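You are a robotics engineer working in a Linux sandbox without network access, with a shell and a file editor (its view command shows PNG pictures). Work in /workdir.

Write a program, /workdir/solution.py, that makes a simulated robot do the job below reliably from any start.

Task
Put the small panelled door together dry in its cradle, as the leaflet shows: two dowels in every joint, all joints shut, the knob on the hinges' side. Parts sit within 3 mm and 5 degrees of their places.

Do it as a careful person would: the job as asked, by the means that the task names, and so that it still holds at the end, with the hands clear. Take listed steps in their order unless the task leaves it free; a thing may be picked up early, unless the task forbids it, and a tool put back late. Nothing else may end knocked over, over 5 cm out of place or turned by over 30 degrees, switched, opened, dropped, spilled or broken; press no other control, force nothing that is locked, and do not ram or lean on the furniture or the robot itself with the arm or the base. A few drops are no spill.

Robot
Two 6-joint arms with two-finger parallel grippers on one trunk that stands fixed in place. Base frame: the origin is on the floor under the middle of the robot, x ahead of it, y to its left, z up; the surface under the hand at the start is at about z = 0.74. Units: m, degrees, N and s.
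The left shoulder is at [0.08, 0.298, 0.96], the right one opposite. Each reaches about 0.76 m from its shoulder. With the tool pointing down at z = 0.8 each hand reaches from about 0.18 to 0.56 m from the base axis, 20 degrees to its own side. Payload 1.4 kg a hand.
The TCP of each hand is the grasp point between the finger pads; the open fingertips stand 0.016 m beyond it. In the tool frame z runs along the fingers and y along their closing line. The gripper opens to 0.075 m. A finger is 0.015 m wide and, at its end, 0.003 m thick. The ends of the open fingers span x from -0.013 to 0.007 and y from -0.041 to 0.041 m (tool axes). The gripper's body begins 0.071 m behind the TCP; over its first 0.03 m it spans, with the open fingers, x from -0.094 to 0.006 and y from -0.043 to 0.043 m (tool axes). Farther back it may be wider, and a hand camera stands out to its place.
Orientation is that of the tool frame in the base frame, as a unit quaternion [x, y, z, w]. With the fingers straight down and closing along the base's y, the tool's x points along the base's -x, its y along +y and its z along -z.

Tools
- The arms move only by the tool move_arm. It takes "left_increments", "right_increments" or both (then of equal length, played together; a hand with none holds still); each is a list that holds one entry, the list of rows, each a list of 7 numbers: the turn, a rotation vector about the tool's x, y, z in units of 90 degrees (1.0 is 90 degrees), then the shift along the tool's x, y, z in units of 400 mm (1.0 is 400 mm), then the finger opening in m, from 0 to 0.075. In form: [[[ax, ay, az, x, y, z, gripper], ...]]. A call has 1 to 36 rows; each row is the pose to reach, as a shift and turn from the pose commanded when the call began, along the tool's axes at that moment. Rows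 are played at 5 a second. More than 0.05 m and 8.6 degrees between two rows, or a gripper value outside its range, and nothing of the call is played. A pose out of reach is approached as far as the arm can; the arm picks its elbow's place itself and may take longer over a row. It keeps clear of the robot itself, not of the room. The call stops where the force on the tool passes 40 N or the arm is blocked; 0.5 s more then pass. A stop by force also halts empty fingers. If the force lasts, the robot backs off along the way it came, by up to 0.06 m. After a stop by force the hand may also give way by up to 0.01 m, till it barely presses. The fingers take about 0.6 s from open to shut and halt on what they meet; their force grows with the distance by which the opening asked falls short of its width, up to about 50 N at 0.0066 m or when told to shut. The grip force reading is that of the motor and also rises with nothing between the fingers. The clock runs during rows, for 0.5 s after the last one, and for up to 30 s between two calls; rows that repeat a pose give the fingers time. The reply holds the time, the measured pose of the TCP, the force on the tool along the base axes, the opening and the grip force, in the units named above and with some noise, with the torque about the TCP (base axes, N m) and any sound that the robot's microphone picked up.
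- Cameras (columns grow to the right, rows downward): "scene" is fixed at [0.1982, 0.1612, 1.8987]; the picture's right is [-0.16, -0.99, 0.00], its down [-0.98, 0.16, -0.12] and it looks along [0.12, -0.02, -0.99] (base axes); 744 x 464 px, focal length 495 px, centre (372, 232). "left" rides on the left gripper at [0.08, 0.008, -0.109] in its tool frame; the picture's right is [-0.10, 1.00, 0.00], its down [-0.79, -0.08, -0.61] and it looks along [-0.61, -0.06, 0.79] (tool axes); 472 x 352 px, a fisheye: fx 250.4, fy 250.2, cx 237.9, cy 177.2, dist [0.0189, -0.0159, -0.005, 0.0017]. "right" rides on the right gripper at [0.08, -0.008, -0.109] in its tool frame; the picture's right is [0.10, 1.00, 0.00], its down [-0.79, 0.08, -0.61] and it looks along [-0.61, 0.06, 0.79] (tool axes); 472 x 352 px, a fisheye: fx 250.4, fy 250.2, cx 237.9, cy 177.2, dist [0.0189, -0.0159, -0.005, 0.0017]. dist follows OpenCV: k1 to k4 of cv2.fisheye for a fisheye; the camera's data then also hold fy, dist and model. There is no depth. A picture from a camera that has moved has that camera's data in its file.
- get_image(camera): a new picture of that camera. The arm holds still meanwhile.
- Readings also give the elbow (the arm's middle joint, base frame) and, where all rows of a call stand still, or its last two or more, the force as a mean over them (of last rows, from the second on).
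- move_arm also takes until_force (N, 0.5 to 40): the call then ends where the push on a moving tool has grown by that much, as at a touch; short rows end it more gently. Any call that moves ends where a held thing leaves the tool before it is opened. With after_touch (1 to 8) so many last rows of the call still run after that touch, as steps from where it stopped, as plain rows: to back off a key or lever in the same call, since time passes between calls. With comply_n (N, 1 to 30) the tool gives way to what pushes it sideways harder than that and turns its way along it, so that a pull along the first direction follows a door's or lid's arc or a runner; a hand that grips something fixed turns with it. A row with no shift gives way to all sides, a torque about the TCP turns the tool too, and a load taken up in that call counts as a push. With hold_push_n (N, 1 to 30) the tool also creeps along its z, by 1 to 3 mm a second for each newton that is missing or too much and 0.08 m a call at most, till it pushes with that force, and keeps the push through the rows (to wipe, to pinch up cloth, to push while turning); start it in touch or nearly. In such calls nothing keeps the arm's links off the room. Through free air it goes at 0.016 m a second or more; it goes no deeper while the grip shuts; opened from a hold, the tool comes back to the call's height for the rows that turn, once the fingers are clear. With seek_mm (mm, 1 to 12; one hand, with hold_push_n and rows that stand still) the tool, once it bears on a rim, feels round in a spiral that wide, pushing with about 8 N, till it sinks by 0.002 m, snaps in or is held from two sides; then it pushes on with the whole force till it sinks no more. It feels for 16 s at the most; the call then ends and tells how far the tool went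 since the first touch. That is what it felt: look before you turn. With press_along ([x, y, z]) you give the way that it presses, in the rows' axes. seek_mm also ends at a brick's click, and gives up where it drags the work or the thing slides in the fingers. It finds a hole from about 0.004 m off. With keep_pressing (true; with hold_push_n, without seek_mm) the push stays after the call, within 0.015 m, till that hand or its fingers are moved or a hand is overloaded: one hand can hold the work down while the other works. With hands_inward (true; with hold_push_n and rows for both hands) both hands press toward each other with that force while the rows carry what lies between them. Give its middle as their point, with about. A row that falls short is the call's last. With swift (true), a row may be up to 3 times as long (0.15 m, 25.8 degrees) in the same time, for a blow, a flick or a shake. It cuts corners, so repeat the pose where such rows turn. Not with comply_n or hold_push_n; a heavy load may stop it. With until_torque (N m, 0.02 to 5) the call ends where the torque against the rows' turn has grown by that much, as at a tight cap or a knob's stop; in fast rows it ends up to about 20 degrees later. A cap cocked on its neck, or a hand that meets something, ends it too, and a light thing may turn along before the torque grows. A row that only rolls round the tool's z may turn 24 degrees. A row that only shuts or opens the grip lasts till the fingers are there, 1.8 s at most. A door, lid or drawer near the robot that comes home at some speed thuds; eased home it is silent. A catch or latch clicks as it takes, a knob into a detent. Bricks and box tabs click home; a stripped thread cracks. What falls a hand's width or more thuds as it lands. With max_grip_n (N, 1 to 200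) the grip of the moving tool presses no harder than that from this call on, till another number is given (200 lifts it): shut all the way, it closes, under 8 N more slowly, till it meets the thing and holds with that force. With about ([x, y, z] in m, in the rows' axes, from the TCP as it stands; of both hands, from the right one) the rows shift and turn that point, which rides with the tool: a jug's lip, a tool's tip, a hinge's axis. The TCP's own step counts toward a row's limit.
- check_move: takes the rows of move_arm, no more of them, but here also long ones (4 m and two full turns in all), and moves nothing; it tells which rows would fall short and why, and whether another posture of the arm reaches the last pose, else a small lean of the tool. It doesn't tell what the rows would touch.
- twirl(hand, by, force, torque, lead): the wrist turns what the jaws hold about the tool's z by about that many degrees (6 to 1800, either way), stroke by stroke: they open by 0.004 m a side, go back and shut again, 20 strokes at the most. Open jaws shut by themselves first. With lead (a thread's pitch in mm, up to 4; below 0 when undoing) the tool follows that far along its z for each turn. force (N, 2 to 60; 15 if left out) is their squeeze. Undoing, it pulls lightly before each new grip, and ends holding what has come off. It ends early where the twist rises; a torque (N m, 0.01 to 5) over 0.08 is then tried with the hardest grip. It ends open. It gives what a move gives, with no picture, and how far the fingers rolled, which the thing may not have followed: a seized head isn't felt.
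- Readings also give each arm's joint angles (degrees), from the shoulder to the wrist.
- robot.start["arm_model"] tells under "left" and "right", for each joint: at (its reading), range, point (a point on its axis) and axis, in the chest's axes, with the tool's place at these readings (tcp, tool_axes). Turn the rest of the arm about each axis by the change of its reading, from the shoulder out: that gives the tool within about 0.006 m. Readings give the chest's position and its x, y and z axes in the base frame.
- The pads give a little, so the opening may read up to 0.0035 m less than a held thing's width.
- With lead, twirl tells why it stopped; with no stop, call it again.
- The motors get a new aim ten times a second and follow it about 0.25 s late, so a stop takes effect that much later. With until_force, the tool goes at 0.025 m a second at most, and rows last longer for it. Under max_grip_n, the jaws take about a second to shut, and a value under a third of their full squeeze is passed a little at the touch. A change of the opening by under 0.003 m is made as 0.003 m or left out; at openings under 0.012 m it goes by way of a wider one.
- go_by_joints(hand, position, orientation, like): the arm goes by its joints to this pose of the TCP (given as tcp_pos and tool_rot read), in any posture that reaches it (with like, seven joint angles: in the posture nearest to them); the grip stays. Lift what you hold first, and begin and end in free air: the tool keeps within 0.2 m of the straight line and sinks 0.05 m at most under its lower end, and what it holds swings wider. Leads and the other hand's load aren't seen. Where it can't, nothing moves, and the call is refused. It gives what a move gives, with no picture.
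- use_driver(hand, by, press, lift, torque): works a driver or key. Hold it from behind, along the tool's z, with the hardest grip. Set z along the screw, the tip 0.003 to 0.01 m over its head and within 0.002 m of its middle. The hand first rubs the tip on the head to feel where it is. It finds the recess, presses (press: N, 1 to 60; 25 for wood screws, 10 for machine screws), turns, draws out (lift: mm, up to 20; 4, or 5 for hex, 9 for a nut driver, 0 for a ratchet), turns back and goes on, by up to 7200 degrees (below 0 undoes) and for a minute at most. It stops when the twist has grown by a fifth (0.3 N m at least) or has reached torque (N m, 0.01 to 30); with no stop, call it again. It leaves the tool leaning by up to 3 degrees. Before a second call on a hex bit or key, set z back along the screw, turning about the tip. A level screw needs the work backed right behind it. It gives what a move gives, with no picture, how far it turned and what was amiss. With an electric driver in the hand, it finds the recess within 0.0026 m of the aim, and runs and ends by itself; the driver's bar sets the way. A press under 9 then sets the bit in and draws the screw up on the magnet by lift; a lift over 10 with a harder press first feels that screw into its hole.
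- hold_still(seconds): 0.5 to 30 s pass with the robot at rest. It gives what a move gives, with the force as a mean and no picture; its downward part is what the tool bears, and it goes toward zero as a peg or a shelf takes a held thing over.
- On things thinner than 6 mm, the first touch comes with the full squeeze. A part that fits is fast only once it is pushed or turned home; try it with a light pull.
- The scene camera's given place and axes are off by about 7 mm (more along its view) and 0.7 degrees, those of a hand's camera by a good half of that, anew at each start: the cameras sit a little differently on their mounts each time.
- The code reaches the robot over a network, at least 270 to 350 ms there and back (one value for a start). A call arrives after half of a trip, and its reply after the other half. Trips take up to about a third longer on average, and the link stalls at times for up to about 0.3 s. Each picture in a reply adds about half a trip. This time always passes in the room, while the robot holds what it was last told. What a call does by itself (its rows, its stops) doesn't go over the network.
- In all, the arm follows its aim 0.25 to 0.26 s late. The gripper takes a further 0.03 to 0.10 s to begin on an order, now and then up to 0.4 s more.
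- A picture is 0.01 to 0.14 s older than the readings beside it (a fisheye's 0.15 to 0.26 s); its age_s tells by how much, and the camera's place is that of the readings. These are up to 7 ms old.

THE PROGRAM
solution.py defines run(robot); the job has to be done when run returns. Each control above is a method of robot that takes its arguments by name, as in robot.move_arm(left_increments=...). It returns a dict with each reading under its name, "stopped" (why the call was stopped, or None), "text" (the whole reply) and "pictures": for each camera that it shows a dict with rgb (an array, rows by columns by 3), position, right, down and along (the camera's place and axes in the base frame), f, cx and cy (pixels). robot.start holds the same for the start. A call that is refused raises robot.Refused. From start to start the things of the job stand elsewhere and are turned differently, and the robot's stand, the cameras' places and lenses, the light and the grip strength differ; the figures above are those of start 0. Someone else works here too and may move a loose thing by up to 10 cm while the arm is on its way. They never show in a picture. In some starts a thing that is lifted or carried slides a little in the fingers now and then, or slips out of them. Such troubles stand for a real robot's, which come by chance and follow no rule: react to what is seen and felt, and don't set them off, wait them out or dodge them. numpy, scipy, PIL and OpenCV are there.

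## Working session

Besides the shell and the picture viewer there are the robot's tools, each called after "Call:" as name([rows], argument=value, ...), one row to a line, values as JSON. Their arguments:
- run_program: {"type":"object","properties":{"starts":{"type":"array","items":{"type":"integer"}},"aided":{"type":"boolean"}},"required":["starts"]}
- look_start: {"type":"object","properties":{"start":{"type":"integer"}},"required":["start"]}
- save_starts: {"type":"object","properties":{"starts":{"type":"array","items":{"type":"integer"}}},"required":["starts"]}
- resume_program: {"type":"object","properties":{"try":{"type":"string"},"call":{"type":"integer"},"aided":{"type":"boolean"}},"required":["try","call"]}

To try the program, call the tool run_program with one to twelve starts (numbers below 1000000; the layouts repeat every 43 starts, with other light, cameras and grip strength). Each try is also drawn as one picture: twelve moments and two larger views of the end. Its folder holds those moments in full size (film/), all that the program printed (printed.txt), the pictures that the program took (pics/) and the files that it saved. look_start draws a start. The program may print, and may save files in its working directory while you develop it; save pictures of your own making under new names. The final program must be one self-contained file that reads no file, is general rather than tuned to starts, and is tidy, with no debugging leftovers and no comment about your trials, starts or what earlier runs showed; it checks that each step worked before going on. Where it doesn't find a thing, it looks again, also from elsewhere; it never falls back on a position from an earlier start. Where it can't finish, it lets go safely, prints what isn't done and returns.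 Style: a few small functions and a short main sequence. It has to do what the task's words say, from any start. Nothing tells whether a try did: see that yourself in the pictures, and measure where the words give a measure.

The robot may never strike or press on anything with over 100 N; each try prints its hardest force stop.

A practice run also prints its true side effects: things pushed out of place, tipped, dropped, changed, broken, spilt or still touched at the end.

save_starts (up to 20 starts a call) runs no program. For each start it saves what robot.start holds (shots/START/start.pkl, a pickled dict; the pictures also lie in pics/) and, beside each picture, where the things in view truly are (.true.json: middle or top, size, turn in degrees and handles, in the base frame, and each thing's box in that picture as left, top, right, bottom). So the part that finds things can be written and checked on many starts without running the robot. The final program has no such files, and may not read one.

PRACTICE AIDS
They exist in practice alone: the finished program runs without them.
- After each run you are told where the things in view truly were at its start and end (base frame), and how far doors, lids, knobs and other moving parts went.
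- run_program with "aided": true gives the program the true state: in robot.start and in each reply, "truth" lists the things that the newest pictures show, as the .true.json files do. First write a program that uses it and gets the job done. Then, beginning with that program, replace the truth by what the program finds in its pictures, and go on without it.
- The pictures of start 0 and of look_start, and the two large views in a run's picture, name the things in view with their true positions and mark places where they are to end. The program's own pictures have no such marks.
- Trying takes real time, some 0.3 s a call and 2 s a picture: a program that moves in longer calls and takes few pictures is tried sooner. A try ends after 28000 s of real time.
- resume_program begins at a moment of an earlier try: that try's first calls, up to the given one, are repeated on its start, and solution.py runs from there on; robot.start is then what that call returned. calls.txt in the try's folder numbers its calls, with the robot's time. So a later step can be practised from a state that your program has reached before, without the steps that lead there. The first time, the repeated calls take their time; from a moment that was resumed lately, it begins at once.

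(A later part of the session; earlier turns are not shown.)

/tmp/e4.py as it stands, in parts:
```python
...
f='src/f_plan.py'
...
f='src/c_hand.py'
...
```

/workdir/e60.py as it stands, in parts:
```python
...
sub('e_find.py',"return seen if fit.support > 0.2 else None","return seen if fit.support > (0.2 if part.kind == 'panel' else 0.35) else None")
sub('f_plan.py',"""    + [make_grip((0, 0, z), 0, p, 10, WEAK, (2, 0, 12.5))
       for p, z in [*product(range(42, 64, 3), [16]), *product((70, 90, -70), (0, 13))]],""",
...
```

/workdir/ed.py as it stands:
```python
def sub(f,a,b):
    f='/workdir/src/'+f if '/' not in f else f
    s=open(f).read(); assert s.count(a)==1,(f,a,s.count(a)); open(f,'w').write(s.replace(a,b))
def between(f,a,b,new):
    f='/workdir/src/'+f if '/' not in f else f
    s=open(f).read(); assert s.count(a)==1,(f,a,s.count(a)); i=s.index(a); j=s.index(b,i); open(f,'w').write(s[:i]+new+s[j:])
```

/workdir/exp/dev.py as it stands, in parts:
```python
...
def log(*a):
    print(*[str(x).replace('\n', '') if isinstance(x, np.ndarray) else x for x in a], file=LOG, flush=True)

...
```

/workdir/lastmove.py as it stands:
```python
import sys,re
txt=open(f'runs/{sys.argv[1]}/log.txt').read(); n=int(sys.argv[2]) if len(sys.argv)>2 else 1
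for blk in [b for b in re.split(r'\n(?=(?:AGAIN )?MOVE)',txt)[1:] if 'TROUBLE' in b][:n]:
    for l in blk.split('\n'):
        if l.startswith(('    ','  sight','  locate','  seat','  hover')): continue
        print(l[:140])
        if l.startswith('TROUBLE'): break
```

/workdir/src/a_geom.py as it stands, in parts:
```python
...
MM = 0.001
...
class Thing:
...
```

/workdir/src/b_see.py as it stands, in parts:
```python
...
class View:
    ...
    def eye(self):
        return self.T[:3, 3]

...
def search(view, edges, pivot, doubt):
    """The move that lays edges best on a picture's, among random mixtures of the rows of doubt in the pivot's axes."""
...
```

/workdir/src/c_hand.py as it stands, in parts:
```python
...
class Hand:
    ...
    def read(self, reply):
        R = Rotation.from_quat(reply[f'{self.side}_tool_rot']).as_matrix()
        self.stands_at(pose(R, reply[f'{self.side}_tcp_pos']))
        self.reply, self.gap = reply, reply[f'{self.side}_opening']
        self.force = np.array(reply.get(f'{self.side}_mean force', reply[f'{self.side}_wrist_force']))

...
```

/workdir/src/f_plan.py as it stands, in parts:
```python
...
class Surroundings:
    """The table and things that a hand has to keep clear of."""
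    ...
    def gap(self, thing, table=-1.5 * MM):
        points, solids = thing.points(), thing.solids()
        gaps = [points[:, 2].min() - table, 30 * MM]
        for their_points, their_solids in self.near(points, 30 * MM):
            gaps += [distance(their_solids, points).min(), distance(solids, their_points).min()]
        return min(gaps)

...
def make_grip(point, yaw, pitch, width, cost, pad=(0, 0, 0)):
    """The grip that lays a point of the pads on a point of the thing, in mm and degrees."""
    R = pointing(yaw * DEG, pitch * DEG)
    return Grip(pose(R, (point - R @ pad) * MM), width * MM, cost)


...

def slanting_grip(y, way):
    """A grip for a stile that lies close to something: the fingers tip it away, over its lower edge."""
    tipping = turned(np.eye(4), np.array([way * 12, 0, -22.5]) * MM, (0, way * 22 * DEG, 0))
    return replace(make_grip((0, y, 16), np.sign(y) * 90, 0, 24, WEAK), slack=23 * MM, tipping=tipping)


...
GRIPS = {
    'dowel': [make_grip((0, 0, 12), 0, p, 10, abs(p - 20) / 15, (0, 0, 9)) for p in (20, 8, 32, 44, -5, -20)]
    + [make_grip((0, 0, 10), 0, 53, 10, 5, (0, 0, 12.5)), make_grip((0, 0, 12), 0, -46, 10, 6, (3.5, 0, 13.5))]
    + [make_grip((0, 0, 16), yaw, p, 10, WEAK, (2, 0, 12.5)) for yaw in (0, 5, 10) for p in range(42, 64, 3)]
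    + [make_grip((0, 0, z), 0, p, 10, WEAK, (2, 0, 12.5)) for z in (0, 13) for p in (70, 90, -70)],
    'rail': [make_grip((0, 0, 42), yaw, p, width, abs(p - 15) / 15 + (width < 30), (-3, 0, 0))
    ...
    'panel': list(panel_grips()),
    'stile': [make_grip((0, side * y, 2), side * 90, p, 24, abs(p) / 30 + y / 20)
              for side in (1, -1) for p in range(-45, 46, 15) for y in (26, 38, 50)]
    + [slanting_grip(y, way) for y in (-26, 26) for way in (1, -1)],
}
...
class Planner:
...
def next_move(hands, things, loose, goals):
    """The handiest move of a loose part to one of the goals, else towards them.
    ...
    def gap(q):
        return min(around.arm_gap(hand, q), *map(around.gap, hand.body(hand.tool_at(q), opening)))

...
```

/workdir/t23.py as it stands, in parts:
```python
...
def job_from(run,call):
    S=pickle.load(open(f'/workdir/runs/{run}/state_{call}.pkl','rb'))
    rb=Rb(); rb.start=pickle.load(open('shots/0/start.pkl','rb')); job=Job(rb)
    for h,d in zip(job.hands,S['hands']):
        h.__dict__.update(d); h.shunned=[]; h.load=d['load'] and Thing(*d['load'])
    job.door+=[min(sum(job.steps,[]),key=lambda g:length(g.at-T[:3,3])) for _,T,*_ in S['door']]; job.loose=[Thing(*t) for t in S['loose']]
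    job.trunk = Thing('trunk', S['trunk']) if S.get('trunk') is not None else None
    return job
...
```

```bash
cd /workdir; export OMP_NUM_THREADS=1; cat > e62.py <<'E'
from ed import *
sub('f_plan.py','''def slanting_grip(''','''def stile_grips():
    """Grips for the knob stile in which the camera sees the knob, each as deep as the gripper's body allows."""
    stile = Surroundings([Thing('knob stile', np.eye(4))])
    for side, pitch, y in product((1, -1), (-30, -22, -15, 0, 15, 22, 30, 38), (26, 32, 38, 50)):
        for z in (2, 9, 15):
            grip = make_grip((0, side * y, z), side * 90, pitch, 24, abs(pitch) / 30 + y / 20 + z / 15)
            if stile.gap(Thing('gripper', grip.T, 40), -1) > 3.5 * MM:
                yield grip
                break


def slanting_grip(''')
sub('f_plan.py',"""    'stile': [make_grip((0, side * y, 2), side * 90, p, 24, abs(p) / 30 + y / 20)
              for side in (1, -1) for p in range(-45, 46, 15) for y in (26, 38, 50)]
    + [slanting_grip(y, way) for y in (-26, 26) for way in (1, -1)],""","""    'stile': [*stile_grips(), *(slanting_grip(y, way) for y in (-26, 26) for way in (1, -1))],""")
E
python e62.py; cat > t63.py <<'E'
from t45 import *
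import glob
print([gd(g) for g in GRIPS['stile'] if g.T[1,3]>0])
for run in sorted(glob.glob('runs/045_start*')+glob.glob('runs/044_start*')):
    import re
    m=re.search(r'MOVE @(\d+) \w+ knob stile',open(run+'/log.txt').read())
    if not m: continue
    c=max(int(f.split('_')[-1][:-4]) for f in glob.glob(f'{run}/state_*.pkl') if int(f.split('_')[-1][:-4])<=int(m[1]))
    job=job_from(run[5:],c)
    m=next_move(job.hands,job.things,job.loose,job.steps[-1]); print(run[5:],m.hand.side,gd(m.grip),'%.1f'%m.cost,m.goal.at/MM)
E
python t63.py
```

```text
['y90 p-29 z9 50', 'y90 p-22 z2 32', 'y90 p-22 z2 38', 'y90 p-22 z2 50', 'y90 p-14 z2 26', 'y90 p-14 z2 32', 'y90 p-14 z2 38', 'y90 p-14 z2 50', 'y90 p0 z2 26', 'y90 p0 z2 32', 'y90 p0 z2 38', 'y90 p0 z2 50', 'y90 p14 z2 26', 'y90 p14 z2 32', 'y90 p14 z2 38', 'y90 p14 z2 50', 'y90 p22 z9 26', 'y90 p22 z2 32', 'y90 p22 z2 38', 'y90 p22 z2 50', 'y90 p29 z9 26', 'y90 p29 z2 32', 'y90 p29 z2 38', 'y90 p29 z2 50', 'y90 p38 z15 26', 'y90 p38 z9 32', 'y90 p38 z9 38', 'y90 p38 z9 50', 'y90 p0 z16 26', 'y90 p0 z16 26']
044_start103 left y-90 p0 z2 -26 4.2 [  0.    0.  177.5]
044_start108 left y-90 p22 z9 -26 5.4 [  0.    0.  177.5]
044_start111 left y-90 p22 z9 -26 5.0 [  0.    0.  177.5]
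044_start114 left y-90 p22 z9 -26 5.5 [  0.    0.  177.5]
044_start116 left y90 p0 z2 26 5.1 [  0.    0.  177.5]
044_start119 left y-90 p22 z9 -26 5.1 [  0.    0.  177.5]
044_start96 left y-90 p0 z2 -26 4.2 [  0.    0.  177.5]
044_start99 left y-90 p29 z9 -26 5.4 [  0.    0.  177.5]
045_start101 left y-90 p22 z9 -26 5.1 [  0.    0.  177.5]
045_start107 right y90 p0 z16 26 12.5 [-127.66  -66.91   22.5 ]
045_start112 right y90 p0 z2 26 3.9 [-164.79 -125.96   22.5 ]
045_start118 right y-90 p-29 z9 -50 8.3 [  0.    0.  177.5]
045_start122 right y-90 p0 z2 -26 4.6 [-198.32  -83.51   22.5 ]
045_start123 right y90 p29 z2 32 13.4 [  0.    0.  177.5]
045_start126 right y-90 p-14 z2 -26 7.0 [  0.    0.  177.5]
045_start127 right y90 p22 z9 26 5.9 [  0.    0.  177.5]
045_start132 right y-90 p-29 z9 -50 13.8 [  0.    0.  177.5]
045_start138 left y90 p-22 z2 32 8.3 [  0.    0.  177.5]
```

```bash
cd /workdir; grep "^MOVE\|TROUBLE\|!!\|^left\|^right" runs/045_start125/log.txt | cut -c1-190 | head -16; python lastmove.py 045_start125 1 | tail -24
```

```text
left 13 13 [-368.4  230.9  217.6] [ 0.   0.9  0.2  3.7 -1.2 -1.4]
right 12 10 [-396.  -370.5  220.4] [-0.   0.2  0.  -2.6  0.7  0.3]
MOVE @78 right dowel [ -46.3 -150.1   20.6] yaw 4 pitch 8 -> [   0. -136.   45.] yaw 45 pitch 8 cost 16.0
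MOVE @119 right dowel [-226.1 -336.8   20. ] yaw 53 pitch 8 -> [   0. -114.   45.] yaw 60 pitch 8 cost 4.7
MOVE @154 left dowel [ -48.4 -191.8   20.5] yaw -80 pitch 20 -> [ 0. 11. 45.] yaw -30 pitch 20 cost 3.7
MOVE @195 left dowel [-168.4 -214.9   20.2] yaw -97 pitch 8 -> [  0. 136.  45.] yaw -0 pitch 8 cost 4.1
MOVE @232 left dowel [ 95.8 100.8  20.4] yaw -16 pitch 20 -> [  0. 114.  45.] yaw -0 pitch 20 cost 3.1
MOVE @269 right dowel [-234.5 -286.4   20. ] yaw -15 pitch -5 -> [  0. -11.  45.] yaw -75 pitch -5 cost 6.5
   !! 304 stopped in row 6 (right hand): the force on the tool passed its limit at 55 N (the readings are from after the stop); the commanded pose is now the measured one []
TROUBLE the right arm does not reach there @ 318 
left 13 23 [-369.   230.6  215.7] [ 0.   1.1 -0.   4.1 -1.2 -1.5]
right 11 14 [-396.2 -370.7  220.8] [-0.   0.4  0.  -2.7  0.7  0.3]
TROUBLE a part has come out of the door @ 413 
left 13 27 [-369.   230.4  215.2] [ 0.   1.1  0.   4.2 -1.2 -1.5]
right 11 21 [-396.3 -370.6  220.2] [-0.   0.4 -0.2 -2.6  0.7  0.4]
MOVE @490 right dowel [-109.1 -325.6   27.5] yaw 44 pitch 28 -> [   0. -136.   45.] yaw 45 pitch 8 cost 7.6
MOVE @269 right dowel [-234.5 -286.4   20. ] yaw -15 pitch -5 -> [  0. -11.  45.] yaw -75 pitch -5 cost 6.5
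  truth new 274 dowel [445. 184. 784.] 131.0 1
  shut 8.6 [-0.3  0.1 -0.5 -0.  -0.  -0.1]
  load [ 0.1  0.   0.  -0.  -0.   0. ] 0.6 10
  load [-0.  -0.3  0.   0.   0.3  0. ] 0.81 21
  load [-0.1 -0.  -0.   0.   0.  -0. ] 0.63 23
  load [ 0.   0.2  0.   0.  -0.   0. ] 0.49 23
  press 7 0 [ 1.4 -0.8 18.6] [-0.1 -0.2 -0.1] [-2.2 -1.5  6.2]
  trouble in a move: the right arm does not reach there
   !! 304 stopped in row 6 (right hand): the force on the tool passed its limit at 55 N (the readings are from after the stop); the commande
  set down 0 [ 0.3  0.4 -1.6 -0.1 -0.2  0.2]
TROUBLE the right arm does not reach there @ 318 
```

```bash
cd /workdir; awk '/^MOVE @269/,/TROUBLE/' runs/045_start125/log.txt | cut -c1-200 | tail -32; sed -n '296,310p' runs/045_start125/calls.txt | tr '\n' ';'
```

```text
  locate [ 0.1 -1.6 -0.1 -0.2  0.2  0.1] 0.92 328
  load [-0.1 -0.  -0.   0.   0.  -0. ] 0.63 23
  seat [-0.2 -0.2 -0. ] 0.73 83
      steer 19 [-2.3  0.3  1.9] [ 0.1 -0.8  1.2 -0.4  0.1  0.1]
      steer 14 [-1.4  0.2 -0.5] [ 0.  -0.   0.1  0.1  0.2  0. ]
      steer 10 [ 0.4 -0.   0.1] [-0.1  0.3 -0.6  0.4  0.1  0.2]
      steer 7 [-0.3 -0.1 -0.7] [-0.   0.2 -0.3  0.2  0.2 -0.2]
  locate [ 0.4 -2.1 -0.3 -0.2  0.2  0. ] 0.89 305
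  load [ 0.   0.2  0.   0.  -0.   0. ] 0.49 23
  seat [-0.3  0.2 -0. ] 0.66 78
      steer 5 [-0.  -0.6 -2.5] [ 0.   0.1  0.3 -0.3 -0.1 -0. ]
      steer 3.5 [-0.5 -1.3 -2.7] [-0.1 -0.1  0.7 -0.4 -0.  -0.2]
      steer 2 [ 2.  -0.1  1.2] [-0.1  0.7 -1.7  1.  -0.1  0.2]
      steer 0.5 [ 0.9 -0.6 -0.2] [-0.1  0.6 -1.2  0.7 -0.   0.2]
      steer -1.5 [ 0.1 -1.  -0.4] [-0.1  0.4 -0.7  0.6  0.   0.2]
      steer -4 [ 0.1 -1.   1.8] [-0.1 -0.9  1.3 -0.8  0.1  0.1]
  press 7 0 [ 1.4 -0.8 18.6] [-0.1 -0.2 -0.1] [-2.2 -1.5  6.2]
  trouble in a move: the right arm does not reach there
    route 0 [110.9 111.6] [0. 0. 0. 0. 0. 0. 0. 0. 0. 0. 0. 0. 0. 0. 0. 0. 0. 0. 0. 0. 0. 0. 0. 0. 0. 0. 0.] least 30
   !! 304 stopped in row 6 (right hand): the force on the tool passed its limit at 55 N (the readings are from after the stop); the commanded pose is now the measured one []
    route 0 [  0.  111.6] [0. 0. 0. 0. 0.] least 30
      steer 34.0 [-0.6  0.1  0.2] [-0.3  0.4 -0.3  0.4  0.4  0.3]
      steer 28.0 [-0.7 -0.7 -0.4] [-0.2  0.2 -0.   0.1  0.1  0.1]
      steer 22.0 [ 0.6 -0.2  0.6] [-0.1  0.  -0.2  0.2 -0.   0. ]
      steer 18.0 [-0.4 -0.2 -0. ] [-0.1 -0.   0.1  0.   0.  -0.1]
      steer 9.941633497706395 [-0.4  0.4 -0.3] [ 0.2 -0.1  0.2 -0.2 -0.1 -0.2]
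      steer 8 [-0.4  0.1  0.4] [ 0.1 -0.2  0.1  0.1 -0.  -0.1]
      steer 4 [-0.3  0.1 -0.3] [ 0.2  0.   0.  -0.1 -0.2 -0.1]
      steer 1.5 [ 0.4  0.3 -0.2] [ 0.2  0.  -0.  -0.1 -0.1  0. ]
      steer 0 [0.2 0.3 0.4] [ 0.2 -0.2  0.   0.  -0.1  0. ]
  set down 0 [ 0.3  0.4 -1.6 -0.1 -0.2  0.2]
TROUBLE the right arm does not reach there @ 318 
296 596.1 s move_arm;297 597.3 s move_arm;298 598.5 s move_arm;299 599.8 s move_arm;300 602.0 s move_arm;301 603.9 s move_arm;302 606.3 s move_arm;303 609.9 s move_arm;304 611.9 s move_arm;305 614.1 s move_arm;306 615.2 s go_by_joints;307 616.6 s move_arm;308 618.9 s move_arm;309 620.3 s move_arm;310 621.5 s move_arm;
```

View /workdir/runs/045_start125/film.png

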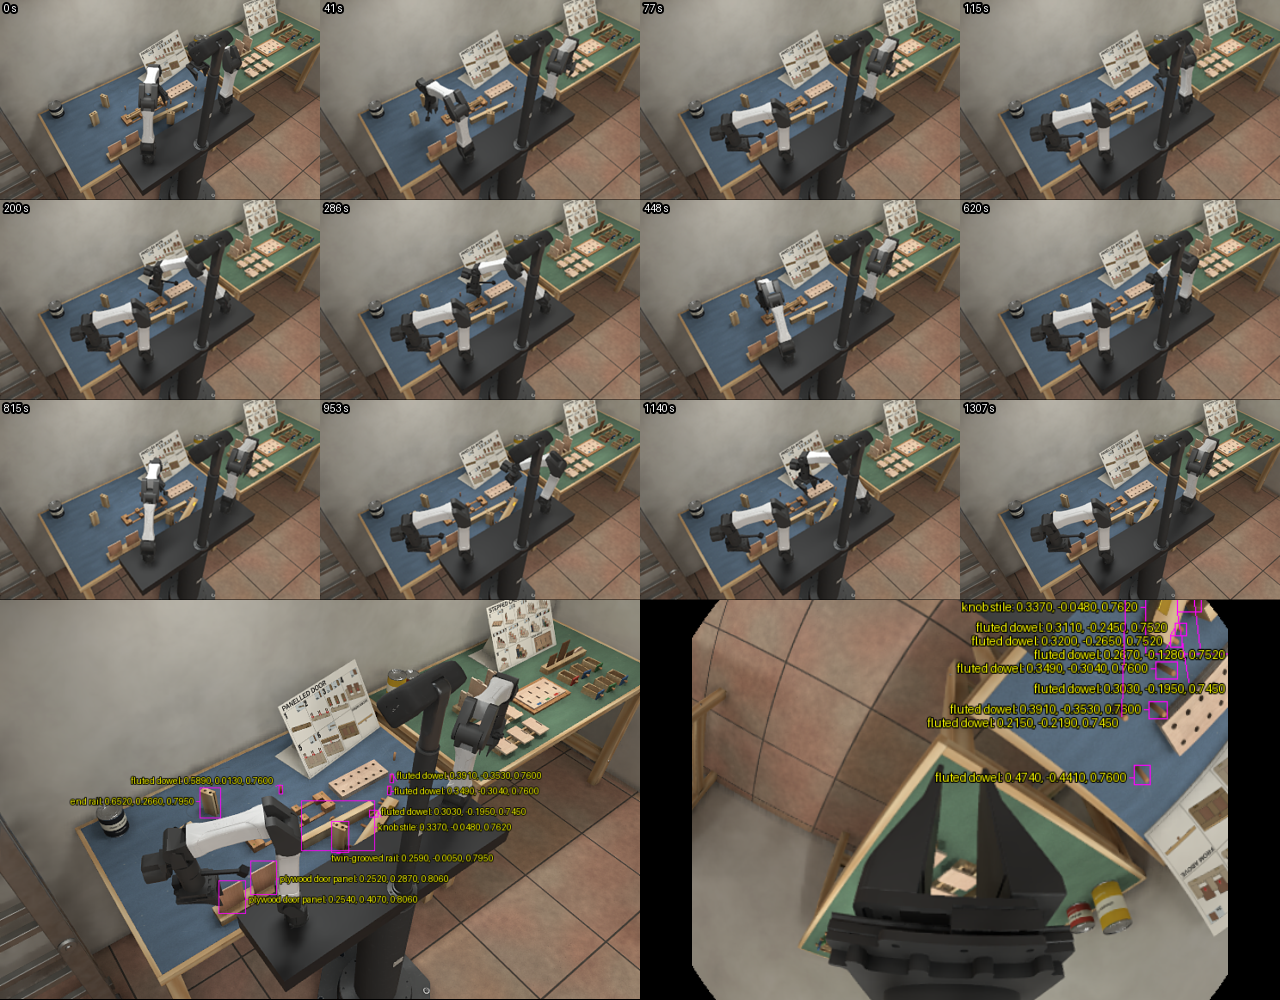

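```bash
cd /workdir && ls && wc -l src/*.py
```

```text
L
__pycache__
an1.py
ba1.py
ba2.py
ba3.py
benches.pkl
build.sh
cr.py
crop.py
dims.py
dry1.txt
dry2.txt
e1.py
e2.py
e3.py
e4.py
e60.py
e61.py
e62.py
ed.py
exp
findcr.py
kin0.py
kn.py
lastmove.py
lib.py
lib0.py
mont.py
old
ortho.py
pf.py
pics
plot.py
pv.py
r57.npy
runs
shots
snaps.py
solution.py
src
start0
t1.py
t10.py
t11.py
t12.py
t13.py
t14.py
t15.py
t16.py
t17.py
t17b.py
t18.py
t19.py
t2.py
t20.py
t21.py
t22.py
t23.py
t24.py
t25.py
t26.py
t27.py
t28.py
t29.py
t3.py
t30.py
t31.py
t32.py
t33.py
t34.py
t35.py
t36.py
t37.py
t38.py
t39.py
t4.py
t40.py
t41.py
t42.py
t43.py
t44.out
t44.py
t45.py
t46.py
t47.py
t48.py
t49.py
t5.py
t50.py
t51.py
t52.py
t53.py
t54.py
t55.py
t56.py
t57.py
t58.py
t59.py
t6.py
t60.py
t61.py
t62.py
t63.py
t7.py
t8.py
t9.py
t_cal.py
t_cov.py
t_cov2.py
t_fit.py
t_look.py
t_ov.py
t_z.py
tab.py
v
  381 src/a_geom.py
  193 src/b_see.py
  308 src/c_hand.py
   30 src/d_survey.py
  265 src/e_find.py
  328 src/f_plan.py
  472 src/g_work.py
 1977 total
```

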